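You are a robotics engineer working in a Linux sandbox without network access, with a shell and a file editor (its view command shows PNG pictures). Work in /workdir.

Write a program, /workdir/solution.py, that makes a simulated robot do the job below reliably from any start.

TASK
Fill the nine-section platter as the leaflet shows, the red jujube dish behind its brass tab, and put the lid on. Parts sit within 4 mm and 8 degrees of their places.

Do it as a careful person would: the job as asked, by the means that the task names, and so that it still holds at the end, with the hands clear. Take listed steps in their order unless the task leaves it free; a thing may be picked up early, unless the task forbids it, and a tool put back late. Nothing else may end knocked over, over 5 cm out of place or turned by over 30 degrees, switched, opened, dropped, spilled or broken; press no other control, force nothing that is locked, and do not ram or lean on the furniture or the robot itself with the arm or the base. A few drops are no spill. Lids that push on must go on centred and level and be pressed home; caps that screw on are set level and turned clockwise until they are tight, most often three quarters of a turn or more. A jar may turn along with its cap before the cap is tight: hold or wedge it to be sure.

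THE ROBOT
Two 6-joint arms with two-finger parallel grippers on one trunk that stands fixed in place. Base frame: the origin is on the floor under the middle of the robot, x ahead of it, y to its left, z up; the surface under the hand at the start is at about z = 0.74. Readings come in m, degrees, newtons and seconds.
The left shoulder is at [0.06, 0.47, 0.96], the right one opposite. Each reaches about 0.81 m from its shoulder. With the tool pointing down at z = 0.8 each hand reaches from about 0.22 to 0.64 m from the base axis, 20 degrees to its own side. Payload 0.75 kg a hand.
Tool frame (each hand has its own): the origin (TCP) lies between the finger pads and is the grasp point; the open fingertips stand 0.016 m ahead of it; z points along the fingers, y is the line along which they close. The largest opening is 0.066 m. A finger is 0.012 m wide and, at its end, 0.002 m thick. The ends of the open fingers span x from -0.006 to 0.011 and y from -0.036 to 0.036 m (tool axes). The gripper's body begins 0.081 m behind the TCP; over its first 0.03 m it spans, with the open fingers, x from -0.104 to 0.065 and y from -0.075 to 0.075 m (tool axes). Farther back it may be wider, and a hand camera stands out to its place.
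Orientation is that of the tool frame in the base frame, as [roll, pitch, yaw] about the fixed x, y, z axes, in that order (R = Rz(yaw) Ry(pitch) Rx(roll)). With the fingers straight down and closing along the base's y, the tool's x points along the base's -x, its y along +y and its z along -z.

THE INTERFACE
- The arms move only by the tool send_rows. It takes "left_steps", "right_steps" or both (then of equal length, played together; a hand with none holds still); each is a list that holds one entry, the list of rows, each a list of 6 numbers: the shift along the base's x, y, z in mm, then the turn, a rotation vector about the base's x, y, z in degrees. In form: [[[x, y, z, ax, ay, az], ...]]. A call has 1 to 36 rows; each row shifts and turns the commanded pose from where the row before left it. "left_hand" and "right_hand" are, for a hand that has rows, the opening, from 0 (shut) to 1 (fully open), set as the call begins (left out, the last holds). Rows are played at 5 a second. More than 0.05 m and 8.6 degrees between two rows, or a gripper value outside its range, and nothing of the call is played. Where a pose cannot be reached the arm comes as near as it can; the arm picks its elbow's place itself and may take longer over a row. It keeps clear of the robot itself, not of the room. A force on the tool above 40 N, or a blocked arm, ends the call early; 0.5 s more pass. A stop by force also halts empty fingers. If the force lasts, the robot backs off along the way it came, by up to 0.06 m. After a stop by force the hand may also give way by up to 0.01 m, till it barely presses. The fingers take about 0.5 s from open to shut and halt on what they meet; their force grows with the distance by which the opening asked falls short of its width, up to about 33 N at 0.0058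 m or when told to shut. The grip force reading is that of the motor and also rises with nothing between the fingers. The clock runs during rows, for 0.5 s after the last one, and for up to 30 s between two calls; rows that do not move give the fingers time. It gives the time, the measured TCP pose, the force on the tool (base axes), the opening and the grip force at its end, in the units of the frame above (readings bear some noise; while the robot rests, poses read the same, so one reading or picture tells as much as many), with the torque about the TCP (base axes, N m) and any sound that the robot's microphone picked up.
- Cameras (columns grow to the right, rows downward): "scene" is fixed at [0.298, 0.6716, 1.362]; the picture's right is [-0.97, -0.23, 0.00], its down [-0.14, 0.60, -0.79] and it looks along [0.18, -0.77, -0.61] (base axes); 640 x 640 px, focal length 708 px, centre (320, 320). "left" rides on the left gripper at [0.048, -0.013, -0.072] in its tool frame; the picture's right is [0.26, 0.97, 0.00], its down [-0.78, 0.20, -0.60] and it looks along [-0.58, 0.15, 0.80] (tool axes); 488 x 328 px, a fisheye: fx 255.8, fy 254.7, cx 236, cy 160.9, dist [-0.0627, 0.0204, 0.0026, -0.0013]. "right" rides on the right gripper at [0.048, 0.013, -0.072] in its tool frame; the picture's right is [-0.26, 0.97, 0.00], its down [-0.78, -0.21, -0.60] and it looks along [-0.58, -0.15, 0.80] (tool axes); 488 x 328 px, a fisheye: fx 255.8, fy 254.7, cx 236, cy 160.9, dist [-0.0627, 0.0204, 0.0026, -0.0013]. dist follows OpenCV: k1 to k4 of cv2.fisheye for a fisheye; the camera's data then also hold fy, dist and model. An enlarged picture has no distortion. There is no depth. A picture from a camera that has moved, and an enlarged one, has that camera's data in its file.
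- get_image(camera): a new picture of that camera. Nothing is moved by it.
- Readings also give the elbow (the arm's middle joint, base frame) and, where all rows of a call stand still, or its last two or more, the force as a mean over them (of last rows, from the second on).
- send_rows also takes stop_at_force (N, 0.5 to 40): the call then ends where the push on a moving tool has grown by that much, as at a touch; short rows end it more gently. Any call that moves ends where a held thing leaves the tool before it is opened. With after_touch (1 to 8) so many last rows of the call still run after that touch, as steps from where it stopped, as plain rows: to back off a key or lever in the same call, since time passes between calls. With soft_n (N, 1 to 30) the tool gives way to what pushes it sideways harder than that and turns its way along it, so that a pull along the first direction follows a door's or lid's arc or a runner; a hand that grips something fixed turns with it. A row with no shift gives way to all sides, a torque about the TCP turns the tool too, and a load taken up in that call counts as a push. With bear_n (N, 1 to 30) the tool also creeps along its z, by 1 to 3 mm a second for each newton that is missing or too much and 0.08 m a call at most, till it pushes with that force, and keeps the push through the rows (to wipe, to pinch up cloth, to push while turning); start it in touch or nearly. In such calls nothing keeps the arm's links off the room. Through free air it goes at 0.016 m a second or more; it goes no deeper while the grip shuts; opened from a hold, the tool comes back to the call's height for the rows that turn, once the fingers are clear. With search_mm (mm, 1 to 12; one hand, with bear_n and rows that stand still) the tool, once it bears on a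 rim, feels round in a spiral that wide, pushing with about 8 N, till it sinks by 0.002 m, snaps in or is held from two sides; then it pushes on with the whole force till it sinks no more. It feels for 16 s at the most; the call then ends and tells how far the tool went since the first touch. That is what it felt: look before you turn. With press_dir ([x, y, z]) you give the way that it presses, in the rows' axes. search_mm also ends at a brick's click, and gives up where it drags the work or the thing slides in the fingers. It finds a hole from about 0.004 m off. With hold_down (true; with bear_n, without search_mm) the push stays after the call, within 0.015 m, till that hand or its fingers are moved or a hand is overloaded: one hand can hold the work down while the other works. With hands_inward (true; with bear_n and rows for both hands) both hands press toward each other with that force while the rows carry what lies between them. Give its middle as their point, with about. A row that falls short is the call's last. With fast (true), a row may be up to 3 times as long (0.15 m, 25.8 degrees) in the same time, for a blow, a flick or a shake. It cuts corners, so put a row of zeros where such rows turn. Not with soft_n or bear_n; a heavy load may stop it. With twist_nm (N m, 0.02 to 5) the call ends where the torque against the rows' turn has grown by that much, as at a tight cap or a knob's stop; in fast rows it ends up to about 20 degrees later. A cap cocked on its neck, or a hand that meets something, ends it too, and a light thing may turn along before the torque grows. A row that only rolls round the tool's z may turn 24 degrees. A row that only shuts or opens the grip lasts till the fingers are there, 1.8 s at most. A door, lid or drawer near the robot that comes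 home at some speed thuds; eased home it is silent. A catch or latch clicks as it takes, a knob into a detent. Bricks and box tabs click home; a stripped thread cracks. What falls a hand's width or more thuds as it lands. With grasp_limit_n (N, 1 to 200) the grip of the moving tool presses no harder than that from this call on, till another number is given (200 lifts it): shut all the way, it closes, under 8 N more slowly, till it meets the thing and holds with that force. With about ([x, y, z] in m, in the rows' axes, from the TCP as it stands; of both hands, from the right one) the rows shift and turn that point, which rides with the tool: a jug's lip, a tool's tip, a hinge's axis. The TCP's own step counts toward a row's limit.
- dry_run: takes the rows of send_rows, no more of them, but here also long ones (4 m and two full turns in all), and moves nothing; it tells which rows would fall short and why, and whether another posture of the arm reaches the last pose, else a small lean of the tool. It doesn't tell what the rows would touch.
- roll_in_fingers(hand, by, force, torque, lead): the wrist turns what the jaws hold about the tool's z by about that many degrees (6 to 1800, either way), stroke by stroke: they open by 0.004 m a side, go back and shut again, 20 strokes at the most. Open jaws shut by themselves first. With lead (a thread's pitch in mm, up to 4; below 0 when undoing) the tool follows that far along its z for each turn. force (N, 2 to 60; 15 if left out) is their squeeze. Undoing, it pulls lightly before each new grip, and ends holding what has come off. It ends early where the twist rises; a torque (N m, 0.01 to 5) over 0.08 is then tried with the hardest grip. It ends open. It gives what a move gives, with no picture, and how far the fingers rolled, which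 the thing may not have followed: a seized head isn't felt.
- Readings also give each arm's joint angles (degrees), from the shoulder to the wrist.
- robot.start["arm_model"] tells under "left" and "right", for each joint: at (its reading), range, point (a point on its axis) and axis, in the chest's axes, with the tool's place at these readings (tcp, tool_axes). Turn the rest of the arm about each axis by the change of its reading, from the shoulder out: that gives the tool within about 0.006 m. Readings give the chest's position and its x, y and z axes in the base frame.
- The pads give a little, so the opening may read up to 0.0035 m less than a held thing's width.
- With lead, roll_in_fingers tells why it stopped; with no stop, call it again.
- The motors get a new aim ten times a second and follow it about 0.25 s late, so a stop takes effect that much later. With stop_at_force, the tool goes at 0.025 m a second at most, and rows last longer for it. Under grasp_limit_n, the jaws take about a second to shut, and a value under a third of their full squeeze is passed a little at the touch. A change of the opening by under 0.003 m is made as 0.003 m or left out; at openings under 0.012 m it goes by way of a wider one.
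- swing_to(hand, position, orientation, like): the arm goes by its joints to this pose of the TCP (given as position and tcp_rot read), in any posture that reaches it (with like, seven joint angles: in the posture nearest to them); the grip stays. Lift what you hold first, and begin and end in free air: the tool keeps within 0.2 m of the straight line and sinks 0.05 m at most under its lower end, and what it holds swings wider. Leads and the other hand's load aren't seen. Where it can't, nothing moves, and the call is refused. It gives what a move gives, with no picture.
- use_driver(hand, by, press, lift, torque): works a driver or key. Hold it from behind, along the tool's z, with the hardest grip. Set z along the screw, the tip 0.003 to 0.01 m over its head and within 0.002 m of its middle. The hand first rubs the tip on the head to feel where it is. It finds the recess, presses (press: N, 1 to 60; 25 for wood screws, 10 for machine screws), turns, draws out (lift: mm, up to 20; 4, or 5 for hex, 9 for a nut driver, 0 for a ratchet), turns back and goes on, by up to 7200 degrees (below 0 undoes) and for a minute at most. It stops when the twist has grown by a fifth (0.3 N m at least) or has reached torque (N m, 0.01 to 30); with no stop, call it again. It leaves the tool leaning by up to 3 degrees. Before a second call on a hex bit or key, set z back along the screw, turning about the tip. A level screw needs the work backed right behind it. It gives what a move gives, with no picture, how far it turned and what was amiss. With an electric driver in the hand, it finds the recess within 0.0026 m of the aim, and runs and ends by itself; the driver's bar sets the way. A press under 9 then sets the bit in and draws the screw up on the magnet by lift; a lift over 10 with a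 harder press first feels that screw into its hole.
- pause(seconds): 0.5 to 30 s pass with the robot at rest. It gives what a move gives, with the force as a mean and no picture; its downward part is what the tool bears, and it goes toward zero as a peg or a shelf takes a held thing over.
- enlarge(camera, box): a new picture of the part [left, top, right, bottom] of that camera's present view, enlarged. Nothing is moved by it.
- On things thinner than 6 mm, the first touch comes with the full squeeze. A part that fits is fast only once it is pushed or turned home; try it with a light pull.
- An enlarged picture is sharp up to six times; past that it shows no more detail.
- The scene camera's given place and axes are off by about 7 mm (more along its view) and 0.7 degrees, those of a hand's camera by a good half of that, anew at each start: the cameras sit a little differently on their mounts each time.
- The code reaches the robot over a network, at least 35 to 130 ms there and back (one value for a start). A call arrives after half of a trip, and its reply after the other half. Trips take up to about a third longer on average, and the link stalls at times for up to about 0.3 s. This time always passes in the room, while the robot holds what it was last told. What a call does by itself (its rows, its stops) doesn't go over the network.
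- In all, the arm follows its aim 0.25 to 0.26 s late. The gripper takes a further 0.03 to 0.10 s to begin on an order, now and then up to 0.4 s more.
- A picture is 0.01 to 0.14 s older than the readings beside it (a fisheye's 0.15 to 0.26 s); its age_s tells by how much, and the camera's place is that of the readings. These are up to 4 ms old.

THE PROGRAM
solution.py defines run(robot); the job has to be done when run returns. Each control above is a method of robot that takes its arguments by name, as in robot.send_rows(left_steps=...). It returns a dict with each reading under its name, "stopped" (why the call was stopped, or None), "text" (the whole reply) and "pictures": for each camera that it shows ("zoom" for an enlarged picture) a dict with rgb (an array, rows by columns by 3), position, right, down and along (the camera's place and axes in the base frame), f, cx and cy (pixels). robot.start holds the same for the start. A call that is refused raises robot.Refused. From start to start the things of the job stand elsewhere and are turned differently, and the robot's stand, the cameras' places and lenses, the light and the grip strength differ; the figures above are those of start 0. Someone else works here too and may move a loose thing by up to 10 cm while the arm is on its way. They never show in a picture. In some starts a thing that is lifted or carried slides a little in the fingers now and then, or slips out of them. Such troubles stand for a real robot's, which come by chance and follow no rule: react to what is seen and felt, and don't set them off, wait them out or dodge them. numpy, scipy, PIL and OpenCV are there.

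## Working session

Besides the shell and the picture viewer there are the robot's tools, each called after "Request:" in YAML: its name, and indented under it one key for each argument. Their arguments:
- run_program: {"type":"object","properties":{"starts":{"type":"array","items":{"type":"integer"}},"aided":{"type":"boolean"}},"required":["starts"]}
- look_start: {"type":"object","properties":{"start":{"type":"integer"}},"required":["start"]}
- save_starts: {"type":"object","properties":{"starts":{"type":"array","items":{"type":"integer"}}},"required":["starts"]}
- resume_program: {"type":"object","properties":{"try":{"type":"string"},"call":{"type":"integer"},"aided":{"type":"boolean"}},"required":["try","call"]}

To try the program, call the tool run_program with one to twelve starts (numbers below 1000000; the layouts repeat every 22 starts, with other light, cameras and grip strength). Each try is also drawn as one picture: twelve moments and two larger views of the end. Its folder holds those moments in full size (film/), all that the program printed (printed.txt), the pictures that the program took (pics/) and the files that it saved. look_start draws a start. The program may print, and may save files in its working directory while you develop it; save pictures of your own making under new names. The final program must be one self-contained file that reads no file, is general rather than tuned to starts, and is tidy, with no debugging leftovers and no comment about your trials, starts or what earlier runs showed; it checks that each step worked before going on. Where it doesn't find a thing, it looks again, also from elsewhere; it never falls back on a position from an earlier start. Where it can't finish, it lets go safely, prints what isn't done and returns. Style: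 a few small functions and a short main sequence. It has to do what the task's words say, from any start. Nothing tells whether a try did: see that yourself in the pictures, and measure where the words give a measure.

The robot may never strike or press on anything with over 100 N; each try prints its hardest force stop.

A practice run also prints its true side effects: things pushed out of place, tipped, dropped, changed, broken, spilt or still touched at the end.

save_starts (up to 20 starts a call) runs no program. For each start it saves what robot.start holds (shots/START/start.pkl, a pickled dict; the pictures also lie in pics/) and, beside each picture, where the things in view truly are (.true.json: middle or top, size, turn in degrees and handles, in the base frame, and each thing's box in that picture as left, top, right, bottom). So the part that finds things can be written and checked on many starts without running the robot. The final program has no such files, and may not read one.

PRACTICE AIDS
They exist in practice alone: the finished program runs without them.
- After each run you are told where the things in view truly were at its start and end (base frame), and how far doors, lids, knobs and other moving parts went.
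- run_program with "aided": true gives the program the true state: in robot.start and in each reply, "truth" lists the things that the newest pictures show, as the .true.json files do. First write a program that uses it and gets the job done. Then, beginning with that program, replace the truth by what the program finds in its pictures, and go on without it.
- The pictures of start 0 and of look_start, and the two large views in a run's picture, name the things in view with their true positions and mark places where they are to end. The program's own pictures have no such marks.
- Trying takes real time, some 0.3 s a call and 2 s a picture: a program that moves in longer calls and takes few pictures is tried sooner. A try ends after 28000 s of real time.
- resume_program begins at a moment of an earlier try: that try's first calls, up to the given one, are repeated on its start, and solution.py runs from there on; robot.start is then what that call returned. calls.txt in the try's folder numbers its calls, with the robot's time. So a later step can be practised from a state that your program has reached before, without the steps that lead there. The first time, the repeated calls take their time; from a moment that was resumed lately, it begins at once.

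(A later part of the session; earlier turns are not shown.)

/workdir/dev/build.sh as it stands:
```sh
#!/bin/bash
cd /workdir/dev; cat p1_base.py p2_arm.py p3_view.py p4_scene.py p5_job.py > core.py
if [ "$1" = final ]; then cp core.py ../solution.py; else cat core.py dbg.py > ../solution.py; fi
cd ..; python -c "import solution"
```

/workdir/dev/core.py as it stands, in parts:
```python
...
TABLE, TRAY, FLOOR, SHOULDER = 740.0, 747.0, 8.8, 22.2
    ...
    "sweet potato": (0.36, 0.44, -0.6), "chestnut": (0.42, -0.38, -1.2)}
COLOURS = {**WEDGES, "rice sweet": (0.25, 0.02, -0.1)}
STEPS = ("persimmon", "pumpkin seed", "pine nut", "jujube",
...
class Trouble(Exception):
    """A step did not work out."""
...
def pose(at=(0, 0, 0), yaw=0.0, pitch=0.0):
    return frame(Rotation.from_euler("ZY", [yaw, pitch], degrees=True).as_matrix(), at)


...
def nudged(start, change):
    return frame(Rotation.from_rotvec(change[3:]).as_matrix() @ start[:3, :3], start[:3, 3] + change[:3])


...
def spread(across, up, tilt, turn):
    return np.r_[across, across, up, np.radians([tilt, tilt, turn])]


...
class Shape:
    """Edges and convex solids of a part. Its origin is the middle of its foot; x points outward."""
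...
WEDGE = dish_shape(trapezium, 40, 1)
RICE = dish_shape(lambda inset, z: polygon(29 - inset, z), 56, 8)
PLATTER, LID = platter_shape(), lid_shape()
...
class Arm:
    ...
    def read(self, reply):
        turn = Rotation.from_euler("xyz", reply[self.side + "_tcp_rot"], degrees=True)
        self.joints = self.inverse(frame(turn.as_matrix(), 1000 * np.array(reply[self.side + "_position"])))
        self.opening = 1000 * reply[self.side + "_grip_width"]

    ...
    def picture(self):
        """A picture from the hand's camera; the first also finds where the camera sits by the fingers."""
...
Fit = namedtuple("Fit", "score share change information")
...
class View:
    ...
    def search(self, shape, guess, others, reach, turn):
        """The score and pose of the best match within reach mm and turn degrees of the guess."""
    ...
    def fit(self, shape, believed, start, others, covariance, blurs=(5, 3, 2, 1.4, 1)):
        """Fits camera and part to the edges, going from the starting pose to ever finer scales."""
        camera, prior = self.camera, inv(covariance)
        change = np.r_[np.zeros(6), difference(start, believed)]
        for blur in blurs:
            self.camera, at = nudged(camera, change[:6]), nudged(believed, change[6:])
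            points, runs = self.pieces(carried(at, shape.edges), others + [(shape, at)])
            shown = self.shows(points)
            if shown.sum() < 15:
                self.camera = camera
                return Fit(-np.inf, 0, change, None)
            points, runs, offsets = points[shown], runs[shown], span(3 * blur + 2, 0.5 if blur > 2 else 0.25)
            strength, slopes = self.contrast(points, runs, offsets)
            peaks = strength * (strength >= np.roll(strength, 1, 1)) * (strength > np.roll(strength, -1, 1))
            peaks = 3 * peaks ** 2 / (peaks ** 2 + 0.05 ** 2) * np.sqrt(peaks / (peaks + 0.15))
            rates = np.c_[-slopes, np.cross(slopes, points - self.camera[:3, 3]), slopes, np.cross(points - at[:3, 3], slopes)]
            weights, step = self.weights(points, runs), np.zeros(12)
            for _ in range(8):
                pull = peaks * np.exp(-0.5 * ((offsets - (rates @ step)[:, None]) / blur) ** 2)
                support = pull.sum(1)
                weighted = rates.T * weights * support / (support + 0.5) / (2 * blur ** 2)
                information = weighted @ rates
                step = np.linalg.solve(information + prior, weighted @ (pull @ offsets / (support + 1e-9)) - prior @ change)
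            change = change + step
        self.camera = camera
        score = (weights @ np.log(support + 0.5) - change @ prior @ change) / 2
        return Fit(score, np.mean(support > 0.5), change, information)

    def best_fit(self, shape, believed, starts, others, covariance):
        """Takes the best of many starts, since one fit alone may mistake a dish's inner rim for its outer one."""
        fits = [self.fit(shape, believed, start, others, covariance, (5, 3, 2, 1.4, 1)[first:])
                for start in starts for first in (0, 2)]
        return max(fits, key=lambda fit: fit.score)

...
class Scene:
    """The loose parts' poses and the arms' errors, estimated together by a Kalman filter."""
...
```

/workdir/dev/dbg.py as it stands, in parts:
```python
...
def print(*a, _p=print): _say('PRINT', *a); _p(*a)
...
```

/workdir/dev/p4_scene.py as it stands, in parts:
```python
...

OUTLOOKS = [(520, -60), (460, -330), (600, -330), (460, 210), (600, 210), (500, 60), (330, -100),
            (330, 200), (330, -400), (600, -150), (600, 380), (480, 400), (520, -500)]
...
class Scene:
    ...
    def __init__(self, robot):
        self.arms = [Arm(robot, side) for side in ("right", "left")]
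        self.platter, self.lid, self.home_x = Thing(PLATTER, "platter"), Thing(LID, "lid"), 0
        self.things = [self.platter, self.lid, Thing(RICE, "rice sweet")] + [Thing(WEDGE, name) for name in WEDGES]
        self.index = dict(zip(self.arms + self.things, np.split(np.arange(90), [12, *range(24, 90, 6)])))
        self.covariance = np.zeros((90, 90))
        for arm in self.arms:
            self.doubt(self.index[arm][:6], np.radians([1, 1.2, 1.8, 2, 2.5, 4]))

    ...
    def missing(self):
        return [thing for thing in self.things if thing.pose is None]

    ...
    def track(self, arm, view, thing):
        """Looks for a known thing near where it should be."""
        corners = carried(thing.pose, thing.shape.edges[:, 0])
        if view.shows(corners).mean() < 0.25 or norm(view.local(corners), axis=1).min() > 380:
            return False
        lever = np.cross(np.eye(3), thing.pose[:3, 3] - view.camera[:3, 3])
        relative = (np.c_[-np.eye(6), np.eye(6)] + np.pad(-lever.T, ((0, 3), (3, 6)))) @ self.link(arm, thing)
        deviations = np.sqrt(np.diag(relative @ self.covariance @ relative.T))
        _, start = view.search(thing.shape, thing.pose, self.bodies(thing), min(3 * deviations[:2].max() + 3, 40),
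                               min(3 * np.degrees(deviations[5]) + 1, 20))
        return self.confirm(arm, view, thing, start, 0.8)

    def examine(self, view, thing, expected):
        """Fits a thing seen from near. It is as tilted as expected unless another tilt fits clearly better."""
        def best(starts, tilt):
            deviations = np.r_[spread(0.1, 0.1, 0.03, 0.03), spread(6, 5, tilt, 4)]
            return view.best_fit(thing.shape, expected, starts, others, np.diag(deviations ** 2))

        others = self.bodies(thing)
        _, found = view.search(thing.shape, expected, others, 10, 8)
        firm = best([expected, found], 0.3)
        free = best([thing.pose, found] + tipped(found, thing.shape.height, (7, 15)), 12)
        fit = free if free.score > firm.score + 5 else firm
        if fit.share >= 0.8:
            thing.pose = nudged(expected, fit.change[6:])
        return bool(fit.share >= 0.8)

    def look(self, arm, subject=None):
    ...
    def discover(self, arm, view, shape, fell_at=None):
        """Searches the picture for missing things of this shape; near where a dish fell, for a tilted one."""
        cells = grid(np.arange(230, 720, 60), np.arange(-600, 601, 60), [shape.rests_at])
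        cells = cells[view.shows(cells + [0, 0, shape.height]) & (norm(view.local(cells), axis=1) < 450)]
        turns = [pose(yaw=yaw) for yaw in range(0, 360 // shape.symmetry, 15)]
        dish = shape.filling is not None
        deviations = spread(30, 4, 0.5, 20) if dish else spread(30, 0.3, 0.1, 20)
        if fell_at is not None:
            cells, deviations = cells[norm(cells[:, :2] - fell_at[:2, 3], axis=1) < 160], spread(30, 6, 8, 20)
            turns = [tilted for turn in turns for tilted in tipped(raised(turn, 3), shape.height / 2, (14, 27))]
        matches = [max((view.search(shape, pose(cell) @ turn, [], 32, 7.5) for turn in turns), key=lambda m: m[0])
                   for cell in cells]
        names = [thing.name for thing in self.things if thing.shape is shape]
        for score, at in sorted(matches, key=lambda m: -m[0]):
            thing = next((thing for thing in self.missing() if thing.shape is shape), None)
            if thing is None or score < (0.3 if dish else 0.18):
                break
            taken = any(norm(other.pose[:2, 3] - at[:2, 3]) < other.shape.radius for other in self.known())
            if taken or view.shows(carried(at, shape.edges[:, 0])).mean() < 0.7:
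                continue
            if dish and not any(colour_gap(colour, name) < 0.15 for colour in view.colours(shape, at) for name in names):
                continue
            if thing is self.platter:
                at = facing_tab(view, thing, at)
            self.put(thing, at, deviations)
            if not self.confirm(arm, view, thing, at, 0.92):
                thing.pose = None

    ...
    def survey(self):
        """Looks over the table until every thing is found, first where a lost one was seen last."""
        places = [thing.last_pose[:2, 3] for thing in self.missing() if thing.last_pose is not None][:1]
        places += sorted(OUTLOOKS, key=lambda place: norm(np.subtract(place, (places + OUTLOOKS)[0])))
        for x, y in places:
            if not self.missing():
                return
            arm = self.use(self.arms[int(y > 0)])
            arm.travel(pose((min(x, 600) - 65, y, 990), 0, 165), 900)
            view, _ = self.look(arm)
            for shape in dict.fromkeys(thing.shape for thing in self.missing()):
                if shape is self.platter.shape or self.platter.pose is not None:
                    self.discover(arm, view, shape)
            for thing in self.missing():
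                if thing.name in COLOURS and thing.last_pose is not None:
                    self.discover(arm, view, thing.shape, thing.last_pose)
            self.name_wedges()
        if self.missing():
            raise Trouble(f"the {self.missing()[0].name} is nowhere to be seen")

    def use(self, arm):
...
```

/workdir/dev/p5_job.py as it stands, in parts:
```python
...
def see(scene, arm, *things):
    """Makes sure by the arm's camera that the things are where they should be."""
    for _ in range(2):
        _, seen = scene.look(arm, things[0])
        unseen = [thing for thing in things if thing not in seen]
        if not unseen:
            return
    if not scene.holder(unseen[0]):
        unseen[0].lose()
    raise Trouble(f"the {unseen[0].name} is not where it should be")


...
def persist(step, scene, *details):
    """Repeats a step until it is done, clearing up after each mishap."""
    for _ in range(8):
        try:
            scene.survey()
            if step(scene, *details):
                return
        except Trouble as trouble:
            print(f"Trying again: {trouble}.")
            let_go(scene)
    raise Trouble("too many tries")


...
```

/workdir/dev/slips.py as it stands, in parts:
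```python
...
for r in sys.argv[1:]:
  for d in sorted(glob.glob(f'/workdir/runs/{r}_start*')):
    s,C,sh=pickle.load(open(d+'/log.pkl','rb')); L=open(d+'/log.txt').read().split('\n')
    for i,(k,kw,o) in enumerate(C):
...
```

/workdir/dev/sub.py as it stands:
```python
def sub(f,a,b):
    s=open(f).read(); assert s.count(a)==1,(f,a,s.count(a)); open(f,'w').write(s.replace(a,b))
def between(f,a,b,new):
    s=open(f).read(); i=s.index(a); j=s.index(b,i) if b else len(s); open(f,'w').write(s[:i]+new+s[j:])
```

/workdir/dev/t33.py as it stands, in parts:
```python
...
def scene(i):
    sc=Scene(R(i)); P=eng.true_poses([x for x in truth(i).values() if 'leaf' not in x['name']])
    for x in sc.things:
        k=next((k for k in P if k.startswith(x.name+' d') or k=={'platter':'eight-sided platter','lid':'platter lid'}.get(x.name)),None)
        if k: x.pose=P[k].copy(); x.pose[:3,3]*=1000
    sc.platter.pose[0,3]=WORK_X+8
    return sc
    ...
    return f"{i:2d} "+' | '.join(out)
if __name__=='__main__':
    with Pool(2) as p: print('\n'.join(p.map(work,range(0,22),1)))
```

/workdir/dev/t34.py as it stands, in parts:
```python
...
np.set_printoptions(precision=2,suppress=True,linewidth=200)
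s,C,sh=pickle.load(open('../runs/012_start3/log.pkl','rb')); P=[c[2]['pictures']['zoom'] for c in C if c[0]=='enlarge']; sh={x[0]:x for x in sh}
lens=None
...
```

```bash
cd /workdir/dev; cat > t35.py <<'E'
import re,sys,pickle,glob
src=open('core.py').read().replace('return Fit(score, np.mean(support > 0.5), change','return Fit(score, [np.mean(support > t) for t in (0.5,0.3,0.15)]+[np.average(support>t,weights=weights) for t in (0.5,0.25)], change').replace('return Fit(-np.inf, 0,','return Fit(-np.inf, [0]*5,')
exec(src)
from multiprocessing import Pool
cv2.setNumThreads(1)
def work(d):
    s,C,sh=pickle.load(open(d+'/log.pkl','rb')); sh={x[0]:x for x in sh}; rng=np.random.default_rng(0)
    class R:
        start=s
        def enlarge(camera,box): return R.cur
    sc=Scene(R); n=-1; out=[]; name=None; subj={}
    for l in open(d+'/log.txt'):
        if 'PLAN' in l: name=re.search('PLAN (.*?) (left|right)',l)[1]
        if ' EX' in l: subj[int(re.search(r' p(\d+)\]',l)[1])]=name
    for k,kw,o in C:
        if k!='enlarge':
            for a in sc.arms: a.read(o)
            continue
        n+=1; arm=next(a for a in sc.arms if a.side==kw['camera']); R.cur=o
        if n<2: arm.picture()
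        if n not in subj or (subj[n] not in('rice sweet','lid') and n%4): continue
        name=subj[n]; SH=lambda m:{'platter':Shape(sh[n][3],sh[n][4],1,TABLE),'lid':LID,'rice sweet':RICE}.get(m,WEDGE)
        at,seen=next((t[1],t[2]) for t in sh[n][2] if t[0]==name); shape=SH(name)
        if not seen and 'start19' not in d: continue
        v=arm.picture(); v.camera=sh[n][1]; O=[(SH(t[0]),t[1]) for t in sh[n][2] if t[0]!=name]
        a=rng.uniform(0,6.3)
        cases={'true':at,'yaw':at@pose(yaw=rng.choice([113,-113,180,45]) if shape is WEDGE else 22.5),'shift':pose(rng.uniform(25,70)*np.array([np.cos(a),np.sin(a),0]))@at}
        for c,e in cases.items():
            _,f=v.search(shape,e,O,10,8)
            fit=v.best_fit(shape,e,[e,f],O,np.diag(np.r_[spread(.1,.1,.03,.03),spread(6,5,3,4)]**2))
            out.append((name if shape is not WEDGE else 'wedge',c,*fit.share,fit.score))
    return out
if __name__=='__main__':
    D=[d for r in('011','014','015') for d in sorted(glob.glob(f'/workdir/runs/{r}_start*'))]
    with Pool(2) as p: O=sum(p.map(work,D,1),[])
    np.set_printoptions(precision=2,suppress=True,linewidth=200)
    for nm in('wedge','rice sweet','lid'):
        for c,q in (('true',[0,2,10]),('yaw',[100,98,90]),('shift',[100,98,90])):
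            A=np.array([o[2:] for o in O if o[0]==nm and o[1]==c]); print(nm,c,len(A),*np.percentile(A.clip(-99),q,axis=0).T)
E
time OMP_NUM_THREADS=1 python t35.py
```

```text
wedge true 326 [0.9  0.94 0.97] [0.92 0.95 0.98] [0.93 0.97 0.98] [0.89 0.94 0.97] [0.92 0.96 0.98] [33.11 38.06 42.46]
wedge yaw 326 [0.93 0.91 0.86] [0.96 0.93 0.9 ] [0.97 0.96 0.93] [0.94 0.91 0.86] [0.97 0.94 0.91] [48.   42.67 37.7 ]
wedge shift 326 [0.93 0.69 0.61] [0.96 0.8  0.69] [0.99 0.87 0.79] [0.9  0.69 0.61] [0.96 0.81 0.72] [21.7  13.45  7.47]
rice sweet true 147 [0.73 0.75 0.76] [0.8  0.82 0.85] [0.88 0.89 0.91] [0.73 0.74 0.76] [0.82 0.84 0.86] [26.42 30.14 32.11]
rice sweet yaw 147 [0.94 0.87 0.75] [0.96 0.9  0.82] [0.98 0.92 0.87] [0.94 0.87 0.73] [0.98 0.9  0.83] [23.37 20.85 18.47]
rice sweet shift 147 [0.82 0.74 0.7 ] [0.87 0.83 0.76] [0.91 0.9  0.85] [0.82 0.74 0.7 ] [0.9  0.84 0.8 ] [20.28 17.28 11.87]
lid true 148 [0.85 0.86 0.87] [0.87 0.88 0.9 ] [0.88 0.9  0.92] [0.89 0.91 0.93] [0.91 0.92 0.95] [26.57 28.81 31.87]
lid yaw 148 [1.   0.89 0.81] [1.   0.93 0.86] [1.   0.95 0.93] [1.   0.91 0.85] [1.   0.94 0.91] [38.64 26.37 22.14]
lid shift 148 [0.98 0.92 0.82] [0.98 0.93 0.87] [0.99 0.95 0.91] [0.98 0.91 0.83] [0.98 0.96 0.87] [31.91 24.7  16.43]
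real	4m3.814s
user	7m49.996s
sys	0m3.366s
```

```bash
cd /workdir/dev; python - <<'E'
from sub import *
sub('p4_scene.py','''        fit = free if free.score > firm.score + 5 else firm
        if fit.share >= 0.8:
            thing.pose = nudged(expected, fit.change[6:])
        return bool(fit.share >= 0.8)
''','''        fit = free if free.score > firm.score + 4 + 0.8 * np.degrees(norm(free.change[9:11])) else firm
        seen = bool(fit.share >= self.proof or fit.score >= 30 * self.proof)
        if seen:
            thing.pose = nudged(expected, fit.change[6:])
        return seen
''')
sub('p4_scene.py','thing, start, 0.8)','thing, start, self.proof)')
sub('p4_scene.py','thing, at, 0.92)','thing, at, self.proof + 0.12)')
sub('p4_scene.py','''        self.covariance = np.zeros((90, 90))
''','''        self.covariance, self.proof = np.zeros((90, 90)), PROOF
''')
sub('p4_scene.py','''            raise Trouble(f"the {self.missing()[0].name} is nowhere to be seen")
''','''            self.miss(self.missing()[0], "is nowhere to be seen")

    def miss(self, thing, how):
        """Gives up on seeing a thing. Its edges may be faint, so the next look asks for a little less."""
        self.proof = max(self.proof - 0.04, 0.64)
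        raise Trouble(f"the {thing.name} {how}")
''')
sub('p4_scene.py','''OUTLOOKS = [''','''PROOF = 0.8  # the share of a part's edges that a picture has to show
OUTLOOKS = [''')
sub('p5_job.py','''    raise Trouble(f"the {unseen[0].name} is not where it should be")''','''    scene.miss(unseen[0], "is not where it should be")''')
sub('p5_job.py','''    for _ in range(8):
        try:
            scene.survey()''','''    scene.proof = PROOF
    for _ in range(12):
        try:
            scene.survey()''')
E
./build.sh; python - <<'E'
import glob,re,numpy as np
for r in('014','015'):
  for d in sorted(glob.glob(f'/workdir/runs/{r}_start*')):
    t=open(d+'/log.txt').read()
    A=np.array([(float(a),int(b)) for a,b in re.findall(r'plat:([\d.]+)/(\d+)',t)]); A=A[A[:,1]>60]
    print(d[-7:],np.percentile(A[:,0],[0,10,50]).round(2),re.findall(r'discover [^\n]*?(plat:\S+|lid:\S+|rice:\S+)',t)[:4],end=' ;\n')
E
grep -n "seated False" -B3 -A4 ../runs/015_start14/log.txt ../runs/015_start7/log.txt | cut -c22-170
```

```text
start11 [0.85 0.9  0.96] ['plat:0.96/111', 'lid:0.96/45', 'rice:0.96/7'] ;
_start3 [0.91 0.96 0.97] ['plat:1.00/143', 'rice:0.97/8', 'lid:0.98/53'] ;
start12 [0.93 0.95 0.98] ['plat:1.00/124', 'lid:0.64/6', 'lid:0.57/1', 'lid:0.65/3'] ;
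start13 [0.94 0.95 0.98] ['plat:0.98/122', 'rice:0.97/10', 'lid:1.00/48', 'rice:1.00/17'] ;
start14 [0.9  0.95 0.98] ['plat:0.99/122', 'rice:1.00/9', 'lid:0.98/36'] ;
start15 [0.93 0.95 0.98] ['plat:0.99/110', 'lid:0.50/2', 'rice:1.00/9', 'lid:1.00/44'] ;
start16 [0.94 0.95 0.97] ['plat:0.98/111', 'rice:0.97/10', 'lid:0.99/42'] ;
start17 [0.92 0.95 0.98] ['plat:0.94/93', 'rice:0.97/10', 'lid:0.92/36'] ;
start19 [0.87 0.91 0.96] ['plat:1.00/136', 'lid:0.99/51', 'rice:0.90/6', 'rice:0.89/7'] ;
_start5 [0.92 0.95 0.97] ['plat:1.00/119', 'rice:1.00/8', 'lid:0.99/43', 'rice:0.98/18'] ;
_start7 [0.92 0.96 0.98] ['plat:0.97/112', 'rice:0.93/11', 'lid:0.99/41', 'lid:1.00/44'] ;
_start9 [0.91 0.93 0.95] ['plat:0.95/96', 'rice:0.97/9', 'lid:0.94/41'] ;
og.txt-433-[361 p115] look left plat:0.94/24 EX:0.89/29+1,t1 | plat err[-2.  -5.5  0.8]0 lid err[-3.7 -0.1  1.9]-1 TILT1
og.txt-434-[362 p115]   move right miss [-0.3  2.2  6.3  0.6 -0.2  0.1] F [0.  1.8 5.9] w25.5
og.txt-435-[363 p116] look left plat:1.00/17 EX:0.91/25+7,t2 | plat err[-1.6 -5.5  0.8]-0 lid err[-2.6 -1.7  0.4]-0 TILT2
og.txt:436:[363 p116]   seated False [ 0.5 -2.8  3.3 -1.8 -1.1  0.6]
og.txt-437-[364 p116]   move right miss [0.3 1.6 2.1 0.4 0.2 0.3] F [-0.6 -2.2 -4.1] w25.5
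og.txt-438-[365 p116]   move right miss [ 0.7  1.7  2.4  0.3 -0.2  0.3] F [ 2.3  3.2 -2. ] w25.5
og.txt-439-[366 p116]   move right miss [-0.9 -0.  -1.9  0.1  0.1 -0. ] F [ 2.6  5.1 -2.2] w25.5
og.txt-440-[367 p116]   move right miss [-1.2 -0.8 -1.6 -0.1  0.3 -0.1] F [-1.6 -1.9 -2.8] w25.5

og.txt-448-[374 p119] look left !plat:0.77/6 lid:0.93/26 EX:0.93/27+1,t0 | lid err[-2.  -2.5  4.8]-0
og.txt-449-[375 p120] look left plat:0.87/7 lid:0.95/27 EX:0.95/27+1,t0 | plat err[-0.6 -6.2  1. ]0 lid err[-2.3 -2.3  4.3]-1
og.txt-450-[375 p120] PLACED lid [ 1.3 -4.7  3.   0.1 -0.1 -0.9]
og.txt:451:[375 p120]   seated False [ 1.3 -4.7  3.   0.1 -0.1 -0.9]
og.txt-452-[375 p120] PLAN lid left at [359.8   4.7 766.3] turn -0 lean 0 seat tilt0
og.txt-453-[376 p120]   move right miss [-7.3 -0.6  0.3 -0.2 -3.9  0.3] F [ 2.7  0.9 -0.8] w65.4
og.txt-454-[377 p120]   move left miss [ 1.7  4.9 -9.1  1.7  0.8  0.6] F [-2.9  3.2  0.1] w66.1
og.txt-455-[378 p121] look left !plat:0.00/-inf lid:0.99/52 EX:0.99/55+0,t0 | lid err[-3.2 -3.   3.3]-0

g.txt-109-[83 p24] look right plat:0.98/119 rice:0.89/11 juju:0.94/7 EX:0.99/53-0,t0 | plat err[3.8 1.8 0.2]0 pers err[ 4.5  3.2 -0.5]0
g.txt-110-[84 p24]   move right miss [ 1.3  1.1  8.3  0.3 -0.5  0.2] F [-2.6 -4.6  9.6] w58.2
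g.txt-111-[85 p25] look right plat:0.96/115 rice:0.88/10 juju:0.95/7 EX:0.99/52+1,t1 | plat err[3.8 2.  0.2]0 pers err[ 4.7  3.2 -0.3]0 TILT1
g.txt:112:[85 p25]   seated False [-2.  -0.8  5.8 -0.2  0.5  0.2]
g.txt-113-[86 p25]   move right miss [ 1.8  1.9 -2.4  0.8 -0.5 -0. ] F [ 1.5  0.6 -2.8] w58.2
g.txt-114-[87 p25]   move right miss [ 0.  -1.  -0.3 -0.1  0.1  0. ] F [-0.1 -1.4 -3.3] w58.2
g.txt-115-[88 p26] look right plat:0.98/118 rice:0.91/11 juju:1.00/7 EX:1.00/53+0,t0 | plat err[3.7 2.  0.2]0 pers err[ 4.7  2.7 -0.1]0
g.txt-116-[89 p26]   move right miss [ 0.3  0.3  1.9 -0.2 -0.1  0.1] F [ 0.2 -1.3 11.3] w58.2
```

```bash
cd /workdir/dev; sed -n '421,451p;463,490p' ../runs/015_start14/log.txt | grep -v "  move" | cut -c1-170; python - <<'E'
import pickle,numpy as np
s,C,sh=pickle.load(open('../runs/015_start14/log.pkl','rb')); P=[c[2] for c in C if c[0]=='enlarge']
for i in range(112,130):
    T={t['name']:t for t in P[i]['truth']}
    if 'platter lid' in T and 'eight-sided platter' in T:
        p,l=T['eight-sided platter'],T['platter lid']; a=np.radians(p['yaw']-90); c=1000*np.array(p['centre'][:2])-8*np.array([np.cos(a),np.sin(a)])
        print(i,(1000*np.array(l['centre'][:2])-c).round(1),round(1000*l['centre'][2]-801),l['tilt'],c.round(),end=' | ')
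E
python show.py 015_start14 114,116,118,120 4 0.8
```

```text
[349 p111] PICKED lid grip [-1.  -1.1 -2.6  0.2 -0.1  0.2]
[354 p112] look left plat:0.96/41 EX:0.92/29+4,t1 | plat err[-3.9 -4.8  0.8]0 lid err[-5.7 -1.2  0.6]-1 TILT2
[356 p113] look left plat:0.97/40 EX:0.90/29+4,t1 | plat err[-3.1 -5.3  0.7]0 lid err[-4.7 -1.3  1. ]-1 TILT1
[359 p114] look left plat:0.96/30 EX:0.88/27+2,t0 | plat err[-2.5 -5.3  0.8]0 lid err[-4.3 -2.1  1.4]-1 TILT1
[361 p115] look left plat:0.94/24 EX:0.89/29+1,t1 | plat err[-2.  -5.5  0.8]0 lid err[-3.7 -0.1  1.9]-1 TILT1
[363 p116] look left plat:1.00/17 EX:0.91/25+7,t2 | plat err[-1.6 -5.5  0.8]-0 lid err[-2.6 -1.7  0.4]-0 TILT2
[363 p116]   seated False [ 0.5 -2.8  3.3 -1.8 -1.1  0.6]
[369 p117] look left plat:1.00/24 EX:0.89/30+0,t1 | plat err[-1.3 -5.5  0.9]-0 lid err[-2.6 -0.9  1.1]-0 TILT1
[371 p118] look left plat:1.00/15 EX:0.86/29+2,t1 | plat err[-1.1 -5.7  0.9]-0 lid err[-1.3 -2.3  1.9]0 TILT1
[371 p118]   seated True [-0.2 -1.7  2.8 -0.9  0.2  0.3]
[372 p118]   hand 1 w64.6 0.0
[374 p119] look left !plat:0.77/6 lid:0.93/26 EX:0.93/27+1,t0 | lid err[-2.  -2.5  4.8]-0
[375 p120] look left plat:0.87/7 lid:0.95/27 EX:0.95/27+1,t0 | plat err[-0.6 -6.2  1. ]0 lid err[-2.3 -2.3  4.3]-1
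[375 p120] PLACED lid [ 1.3 -4.7  3.   0.1 -0.1 -0.9]
[375 p120]   seated False [ 1.3 -4.7  3.   0.1 -0.1 -0.9]
[385 p122] PICKED lid grip [ 0.8 -1.  -0.2  0.1 -0.1 -0.2]
[389 p123] look right plat:0.95/40 EX:0.82/24+14,t3 | plat err[-1.9 -3.2  0.8]-0 lid err[-2.9 -5.2  0.5]-0 TILT2
[391 p124] look right plat:0.97/44 EX:0.94/39+0,t0 | plat err[-2.1 -2.   0.8]-1 lid err[-3.3 -5.1  1.1]1
[394 p125] look right plat:1.00/31 EX:0.87/30-0,t0 | plat err[-2.2 -1.7  0.8]-1 lid err[-3.5 -4.   0.5]0
[396 p126] look right plat:0.96/23 EX:0.91/34-0,t0 | plat err[-2.1 -1.5  0.8]-1 lid err[-3.6 -5.3  0.7]0
[399 p127] look right plat:0.96/24 EX:0.90/33+0,t0 | plat err[-2.  -1.3  0.9]-1 lid err[-2.9 -5.2  0.7]0
[401 p128] look right plat:1.00/16 EX:0.93/35-0,t0 | plat err[-2.1 -1.2  1. ]-1 lid err[-2.9 -3.3 -0.3]-1 TILT1
[401 p128]   seated True [-0.3  0.6  0.5  0.5  0.   0.1]
[402 p128]   hand 1 w66.1 0.1
[404 p129] look right plat:1.00/14 lid:1.00/36 EX:1.00/36+0,t0 | plat err[-2.2 -0.9  1.1]-1 lid err[-3.2 -4.3  1.4]-0
[404 p129] PLACED lid [-0.   1.6  0.1  0.1 -0.2  0. ]
[404 p129]   seated True [-0.   1.6  0.1  0.1 -0.2  0. ]
[408 p130] look left plat:0.95/50 | plat err[-3.1 -0.5  1.1]-0
[409 p130]   hand 0.65 w42.9 0.0
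112 [-2.  -0.3] 49 2 [362.   6.] | 113 [ 1.  -3.3] 49 1 [362.   6.] | 114 [ 2.  -4.3] 28 1 [362.   6.] | 115 [ 2.  -4.3] 15 1 [362.   6.] | 116 [ 1.  -2.3] 4 2 [362.   6.] | 117 [ 1.  -5.3] 14 1 [362.   6.] | 118 [ 0.  -2.3] 2 1 [362.   6.] | 119 [0.  0.7] 0 0 [362.   6.] | 120 [0.  0.7] 0 0 [362.   6.] | 121 [0.  0.7] 0 0 [362.   6.] | 122 [0.  0.7] 0 0 [362.   6.] | 123 [ 3.  -1.3] 50 2 [361.   6.] | 124 [1.  0.7] 53 0 [361.   6.] | 125 [2.  2.7] 29 0 [361.   6.] | 126 [2.  1.7] 16 0 [361.   6.] | 127 [1.  3.7] 15 0 [361.   6.] | 128 [1.  1.7] 2 1 [361.   6.] | 129 [1.  1.7] 0 0 [361.   6.] | 
```

View /workdir/dev/a.png

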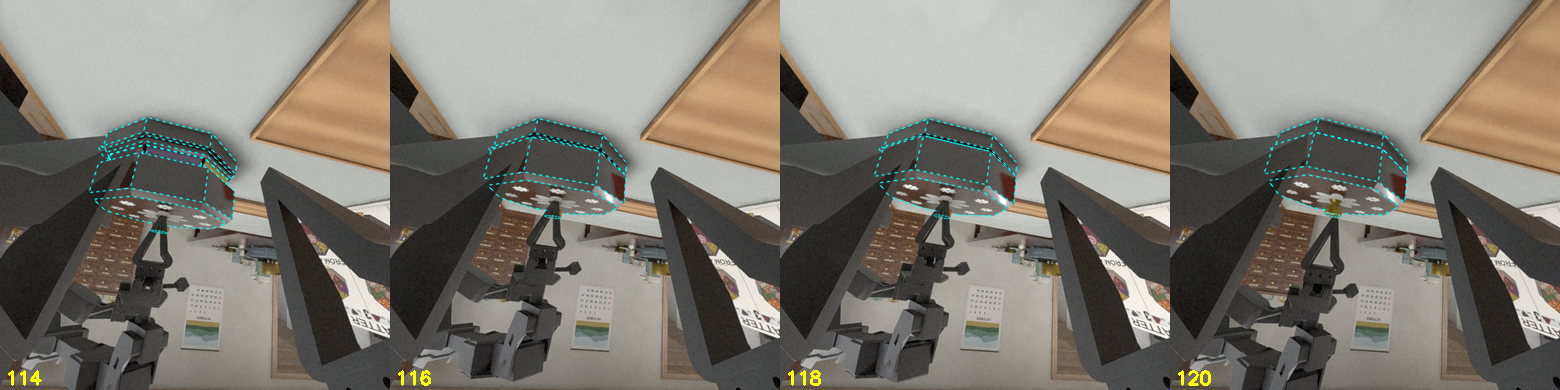

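Request:
run_program:
  starts: [19,18,20,21,23,28,30,33]
  aided: true

```text
start 19: the program ran to its end; ended at 836 s after 374 calls; force stops 0; side effects: none; picture: runs/016_start19/film.png
truly, at the start (base frame, m): eight-sided platter middle [0.56, 0.01, 0.757], turned -90.0 degrees; jujube dish middle [0.59, 0.203, 0.767], turned -84.0 degrees; pine nut dish middle [0.563, -0.171, 0.767], turned -93.0 degrees; pumpkin seed dish middle [0.491, 0.309, 0.767], turned -85.0 degrees; persimmon dish middle [0.469, -0.173, 0.767], turned -86.0 degrees; black bean dish middle [0.679, 0.318, 0.767], turned -91.0 degrees; ginkgo dish middle [0.496, 0.199, 0.767], turned -85.0 degrees; sweet potato dish middle [0.657, -0.169, 0.767], turned -86.0 degrees; chestnut dish middle [0.585, 0.313, 0.767], turned -91.0 degrees; rice sweet dish middle [0.684, 0.208, 0.775], turned -85.0 degrees; platter lid middle [0.568, -0.378, 0.779], turned -78.0 degrees; slim dish tray middle [0.563, -0.171, 0.745], turned -89.0 degrees
truly, at the end (base frame, m): eight-sided platter middle [0.568, 0.013, 0.757], turned -89.0 degrees; jujube dish middle [0.512, 0.012, 0.769], turned -89.0 degrees; pumpkin seed dish middle [0.575, -0.05, 0.769], turned 1.0 degrees; black bean dish middle [0.638, 0.014, 0.769], turned 91.0 degrees; chestnut dish middle [0.53, 0.057, 0.769], turned -134.0 degrees; rice sweet dish middle [0.575, 0.012, 0.777], turned -179.0 degrees; platter lid middle [0.577, 0.012, 0.801], turned 91.0 degrees; wide dish tray middle [0.587, 0.258, 0.745], turned -87.0 degrees; slim dish tray middle [0.564, -0.171, 0.745], turned -89.0 degrees
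calls 374 pics 117 cpu 183

start 18: the program ran to its end; ended at 803 s after 335 calls; force stops 0; side effects: none; picture: runs/016_start18/film.png
truly, at the start (base frame, m): eight-sided platter middle [0.52, -0.05, 0.757], turned -91.0 degrees; jujube dish middle [0.524, 0.149, 0.767], turned -89.0 degrees; pine nut dish middle [0.513, -0.238, 0.767], turned -97.0 degrees; pumpkin seed dish middle [0.434, 0.262, 0.767], turned -90.0 degrees; persimmon dish middle [0.419, -0.233, 0.767], turned -90.0 degrees; black bean dish middle [0.621, 0.256, 0.767], turned -96.0 degrees; ginkgo dish middle [0.43, 0.152, 0.767], turned -90.0 degrees; sweet potato dish middle [0.607, -0.243, 0.767], turned -90.0 degrees; chestnut dish middle [0.528, 0.259, 0.767], turned -96.0 degrees; rice sweet dish middle [0.618, 0.146, 0.775], turned -90.0 degrees; platter lid middle [0.52, -0.425, 0.779], turned -90.0 degrees; wide dish tray middle [0.526, 0.204, 0.745], turned -92.0 degrees; slim dish tray middle [0.513, -0.238, 0.745], turned -93.0 degrees
truly, at the end (base frame, m): eight-sided platter middle [0.529, -0.051, 0.757], turned -90.0 degrees; jujube dish middle [0.473, -0.051, 0.769], turned -90.0 degrees; pine nut dish middle [0.491, -0.095, 0.769], turned -45.0 degrees; pumpkin seed dish middle [0.536, -0.114, 0.769], turned 0.0 degrees; persimmon dish middle [0.581, -0.095, 0.769], turned 45.0 degrees; black bean dish middle [0.599, -0.05, 0.769], turned 90.0 degrees; ginkgo dish middle [0.581, -0.006, 0.769], turned 135.0 degrees; chestnut dish middle [0.492, -0.005, 0.769], turned -135.0 degrees; rice sweet dish middle [0.536, -0.051, 0.777], turned -90.0 degrees; platter lid middle [0.538, -0.051, 0.801], turned 90.0 degrees; slim dish tray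 middle [0.513, -0.238, 0.745], turned -93.0 degrees; wide dish tray middle [0.526, 0.204, 0.745], turned -92.0 degrees
Trying again: the jujube is not where it should be.
calls 335 pics 106 cpu 194

start 20: the program ran to its end; ended at 1797 s after 464 calls; force stops 0; side effects: none; picture: runs/016_start20/film.png
truly, at the start (base frame, m): eight-sided platter middle [0.51, -0.09, 0.757], turned -90.0 degrees; jujube dish middle [0.533, 0.108, 0.767], turned -84.0 degrees; pine nut dish middle [0.537, -0.275, 0.767], turned -97.0 degrees; pumpkin seed dish middle [0.433, 0.213, 0.767], turned -85.0 degrees; persimmon dish middle [0.443, -0.271, 0.767], turned -90.0 degrees; black bean dish middle [0.621, 0.223, 0.767], turned -91.0 degrees; ginkgo dish middle [0.439, 0.103, 0.767], turned -85.0 degrees; sweet potato dish middle [0.631, -0.279, 0.767], turned -90.0 degrees; chestnut dish middle [0.527, 0.218, 0.767], turned -91.0 degrees; rice sweet dish middle [0.627, 0.113, 0.775], turned -85.0 degrees; platter lid middle [0.519, -0.47, 0.779], turned -97.0 degrees; slim dish tray middle [0.537, -0.275, 0.745], turned -93.0 degrees
truly, at the end (base frame, m): eight-sided platter middle [0.352, -0.088, 0.757], turned -90.0 degrees; jujube dish middle [0.533, 0.108, 0.767], turned -84.0 degrees; pine nut dish middle [0.537, -0.275, 0.767], turned -96.0 degrees; pumpkin seed dish middle [0.342, -0.054, 0.779], turned 92.0 degrees; persimmon dish middle [0.406, -0.133, 0.769], turned 45.0 degrees; black bean dish middle [0.621, 0.223, 0.767], turned -91.0 degrees; ginkgo dish middle [0.439, 0.103, 0.767], turned -85.0 degrees; sweet potato dish middle [0.631, -0.279, 0.767], turned -89.0 degrees; chestnut dish middle [0.527, 0.218,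 0.767], turned -91.0 degrees; rice sweet dish middle [0.627, 0.113, 0.775], turned -85.0 degrees; platter lid middle [0.519, -0.47, 0.779], turned -97.0 degrees; slim dish tray middle [0.537, -0.275, 0.745], turned -92.0 degrees; wide dish tray middle [0.53, 0.163, 0.745], turned -87.0 degrees
Trying again: the right arm stopped: stopped in row 22 (right hand): the held thing left the tool; the commanded pose is now the measured one.
Trying again: the pumpkin seed is nowhere to be seen.
Trying again: the pumpkin seed is nowhere to be seen.
Trying again: the pumpkin seed is nowhere to be seen.
Trying again: the pumpkin seed is nowhere to be seen.
Trying again: the pumpkin seed is nowhere to be seen.
Trying again: the pumpkin seed is nowhere to be seen.
Trying again: the pumpkin seed is nowhere to be seen.
Trying again: the pumpkin seed is nowhere to be seen.
Trying again: the pumpkin seed is nowhere to be seen.
Trying again: the pumpkin seed is nowhere to be seen.
Given up: too many tries. Not in place: lid, rice sweet, pine nut, jujube, sweet potato, ginkgo, chestnut, pumpkin seed, black bean.
calls 464 pics 169 cpu 794

start 21: the program ran to its end; ended at 890 s after 396 calls; force stops 0; side effects: none; picture: runs/016_start21/film.png
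truly, at the start (base frame, m): eight-sided platter middle [0.522, -0.084, 0.757], turned -89.0 degrees; jujube dish middle [0.525, 0.11, 0.767], turned -87.0 degrees; pine nut dish middle [0.525, -0.269, 0.767], turned -93.0 degrees; pumpkin seed dish middle [0.431, 0.22, 0.767], turned -88.0 degrees; persimmon dish middle [0.431, -0.271, 0.767], turned -86.0 degrees; black bean dish middle [0.619, 0.22, 0.767], turned -94.0 degrees; ginkgo dish middle [0.431, 0.11, 0.767], turned -88.0 degrees; sweet potato dish middle [0.619, -0.267, 0.767], turned -86.0 degrees; chestnut dish middle [0.525, 0.22, 0.767], turned -94.0 degrees; rice sweet dish middle [0.619, 0.11, 0.775], turned -88.0 degrees; platter lid middle [0.524, -0.465, 0.779], turned -94.0 degrees; slim dish tray middle [0.525, -0.269, 0.745], turned -89.0 degrees; wide dish tray middle [0.525, 0.165, 0.745], turned -90.0 degrees
truly, at the end (base frame, m): eight-sided platter middle [0.53, -0.085, 0.757], turned -90.0 degrees; jujube dish middle [0.475, -0.086, 0.769], turned -90.0 degrees; pine nut dish middle [0.493, -0.13, 0.769], turned -45.0 degrees; pumpkin seed dish middle [0.536, -0.149, 0.769], turned 0.0 degrees; persimmon dish middle [0.582, -0.13, 0.769], turned 45.0 degrees; black bean dish middle [0.6, -0.086, 0.769], turned 90.0 degrees; ginkgo dish middle [0.582, -0.041, 0.769], turned 135.0 degrees; chestnut dish middle [0.492, -0.041, 0.769], turned -135.0 degrees; rice sweet dish middle [0.537, -0.086, 0.777], turned -90.0 degrees; platter lid middle [0.539, -0.086, 0.801], turned 45.0 degrees; slim dish tray middle [0.525, -0.269, 0.745], turned -89.0 degrees; wide dish tray middle [0.525, 0.165, 0.745], turned -90.0 degrees
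calls 396 pics 116 cpu 196

start 23: the program ran to its end; ended at 735 s after 312 calls; force stops 0; side effects: none; picture: runs/016_start23/film.png
truly, at the start (base frame, m): eight-sided platter middle [0.533, -0.035, 0.757], turned -95.0 degrees; jujube dish middle [0.525, 0.16, 0.767], turned -87.0 degrees; pine nut dish middle [0.525, -0.23, 0.767], turned -94.0 degrees; pumpkin seed dish middle [0.431, 0.27, 0.767], turned -88.0 degrees; persimmon dish middle [0.431, -0.23, 0.767], turned -87.0 degrees; black bean dish middle [0.619, 0.27, 0.767], turned -94.0 degrees; ginkgo dish middle [0.431, 0.16, 0.767], turned -88.0 degrees; sweet potato dish middle [0.619, -0.23, 0.767], turned -87.0 degrees; chestnut dish middle [0.525, 0.27, 0.767], turned -94.0 degrees; rice sweet dish middle [0.619, 0.16, 0.775], turned -88.0 degrees; platter lid middle [0.528, -0.412, 0.779], turned -87.0 degrees; slim dish tray middle [0.525, -0.23, 0.745], turned -90.0 degrees; wide dish tray middle [0.525, 0.215, 0.745], turned -90.0 degrees
truly, at the end (base frame, m): eight-sided platter middle [0.533, -0.035, 0.757], turned -94.0 degrees; jujube dish middle [0.478, -0.032, 0.769], turned -94.0 degrees; pumpkin seed dish middle [0.536, -0.1, 0.769], turned -4.0 degrees; persimmon dish middle [0.581, -0.084, 0.769], turned 41.0 degrees; black bean dish middle [0.603, -0.041, 0.769], turned 86.0 degrees; ginkgo dish middle [0.588, 0.006, 0.769], turned 131.0 degrees; chestnut dish middle [0.499, 0.011, 0.769], turned -139.0 degrees; rice sweet dish middle [0.54, -0.035, 0.777], turned -139.0 degrees; platter lid middle [0.542, -0.036, 0.801], turned 86.0 degrees; wide dish tray middle [0.525, 0.215, 0.745], turned -90.0 degrees; slim dish tray middle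 [0.525, -0.23, 0.745], turned -90.0 degrees
calls 312 pics 100 cpu 168

start 28: the program ran to its end; ended at 894 s after 381 calls; force stops 0; side effects: none; picture: runs/016_start28/film.png
truly, at the start (base frame, m): eight-sided platter middle [0.563, -0.099, 0.757], turned -89.0 degrees; jujube dish middle [0.565, 0.107, 0.767], turned -91.0 degrees; pine nut dish middle [0.575, -0.28, 0.767], turned -94.0 degrees; pumpkin seed dish middle [0.481, 0.22, 0.767], turned -88.0 degrees; persimmon dish middle [0.481, -0.28, 0.767], turned -87.0 degrees; black bean dish middle [0.669, 0.22, 0.767], turned -94.0 degrees; ginkgo dish middle [0.479, 0.097, 0.767], turned 79.0 degrees; sweet potato dish middle [0.669, -0.28, 0.767], turned -87.0 degrees; chestnut dish middle [0.575, 0.22, 0.767], turned -94.0 degrees; rice sweet dish middle [0.669, 0.11, 0.775], turned -88.0 degrees; platter lid middle [0.567, -0.476, 0.779], turned -84.0 degrees; slim dish tray middle [0.575, -0.28, 0.745], turned -90.0 degrees
truly, at the end (base frame, m): eight-sided platter middle [0.57, -0.098, 0.757], turned -87.0 degrees; jujube dish middle [0.514, -0.102, 0.769], turned -87.0 degrees; pumpkin seed dish middle [0.58, -0.161, 0.769], turned 3.0 degrees; persimmon dish middle [0.624, -0.14, 0.769], turned 48.0 degrees; black bean dish middle [0.64, -0.094, 0.769], turned 93.0 degrees; ginkgo dish middle [0.619, -0.05, 0.769], turned 138.0 degrees; sweet potato dish middle [0.573, -0.034, 0.769], turned -177.0 degrees; chestnut dish middle [0.53, -0.056, 0.769], turned -132.0 degrees; rice sweet dish middle [0.577, -0.098, 0.777], turned -132.0 degrees; platter lid middle [0.579, -0.098, 0.801], turned 93.0 degrees; slim dish tray middle [0.575, -0.28, 0.745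], turned -90.0 degrees; wide dish tray middle [0.575, 0.165, 0.745], turned -90.0 degrees
Trying again: the chestnut is not where it should be.
calls 381 pics 112 cpu 189

start 30: the program ran to its end; ended at 826 s after 343 calls; force stops 0; side effects: none; picture: runs/016_start30/film.png
truly, at the start (base frame, m): eight-sided platter middle [0.56, 0.01, 0.757], turned -90.0 degrees; jujube dish middle [0.572, 0.207, 0.767], turned -91.0 degrees; pine nut dish middle [0.558, -0.181, 0.767], turned -89.0 degrees; pumpkin seed dish middle [0.485, 0.322, 0.767], turned -92.0 degrees; persimmon dish middle [0.465, -0.189, 0.767], turned -82.0 degrees; black bean dish middle [0.673, 0.311, 0.767], turned -98.0 degrees; ginkgo dish middle [0.478, 0.213, 0.767], turned -92.0 degrees; sweet potato dish middle [0.652, -0.173, 0.767], turned -82.0 degrees; chestnut dish middle [0.579, 0.317, 0.767], turned -98.0 degrees; rice sweet dish middle [0.666, 0.201, 0.775], turned -92.0 degrees; platter lid middle [0.607, -0.375, 0.779], turned -91.0 degrees; slim dish tray middle [0.558, -0.181, 0.745], turned -85.0 degrees
truly, at the end (base frame, m): eight-sided platter middle [0.564, 0.011, 0.757], turned -89.0 degrees; pumpkin seed dish middle [0.572, -0.052, 0.769], turned 1.0 degrees; ginkgo dish middle [0.615, 0.057, 0.769], turned 136.0 degrees; platter lid middle [0.573, 0.011, 0.801], turned 1.0 degrees; wide dish tray middle [0.575, 0.262, 0.745], turned -94.0 degrees; slim dish tray middle [0.558, -0.181, 0.745], turned -85.0 degrees
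Trying again: the pumpkin seed is not where it should be.
Trying again: the left hand missed the jujube.
calls 343 pics 108 cpu 174

start 33: the program ran to its end; ended at 752 s after 328 calls; force stops 0; side effects: none; picture: runs/016_start33/film.png
truly, at the start (base frame, m): eight-sided platter middle [0.569, 0.004, 0.757], turned -91.0 degrees; jujube dish middle [0.578, 0.203, 0.767], turned -90.0 degrees; pine nut dish middle [0.575, -0.18, 0.767], turned -94.0 degrees; pumpkin seed dish middle [0.489, 0.317, 0.767], turned -91.0 degrees; persimmon dish middle [0.481, -0.18, 0.767], turned -87.0 degrees; black bean dish middle [0.677, 0.309, 0.767], turned -97.0 degrees; ginkgo dish middle [0.484, 0.207, 0.767], turned -91.0 degrees; sweet potato dish middle [0.665, -0.207, 0.767], turned 117.0 degrees; chestnut dish middle [0.583, 0.313, 0.767], turned -97.0 degrees; rice sweet dish middle [0.672, 0.199, 0.775], turned -91.0 degrees; platter lid middle [0.57, -0.375, 0.779], turned -90.0 degrees; slim dish tray middle [0.575, -0.18, 0.745], turned -90.0 degrees
truly, at the end (base frame, m): eight-sided platter middle [0.579, 0.001, 0.757], turned -89.0 degrees; pumpkin seed dish middle [0.586, -0.063, 0.769], turned 1.0 degrees; black bean dish middle [0.649, 0.002, 0.769], turned 91.0 degrees; ginkgo dish middle [0.63, 0.047, 0.769], turned 136.0 degrees; platter lid middle [0.588, 0.0, 0.801], turned 91.0 degrees; wide dish tray middle [0.58, 0.258, 0.745], turned -93.0 degrees; slim dish tray middle [0.575, -0.18, 0.745], turned -90.0 degrees
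Trying again: the sweet potato is not where it should be.
calls 328 pics 107 cpu 166
```

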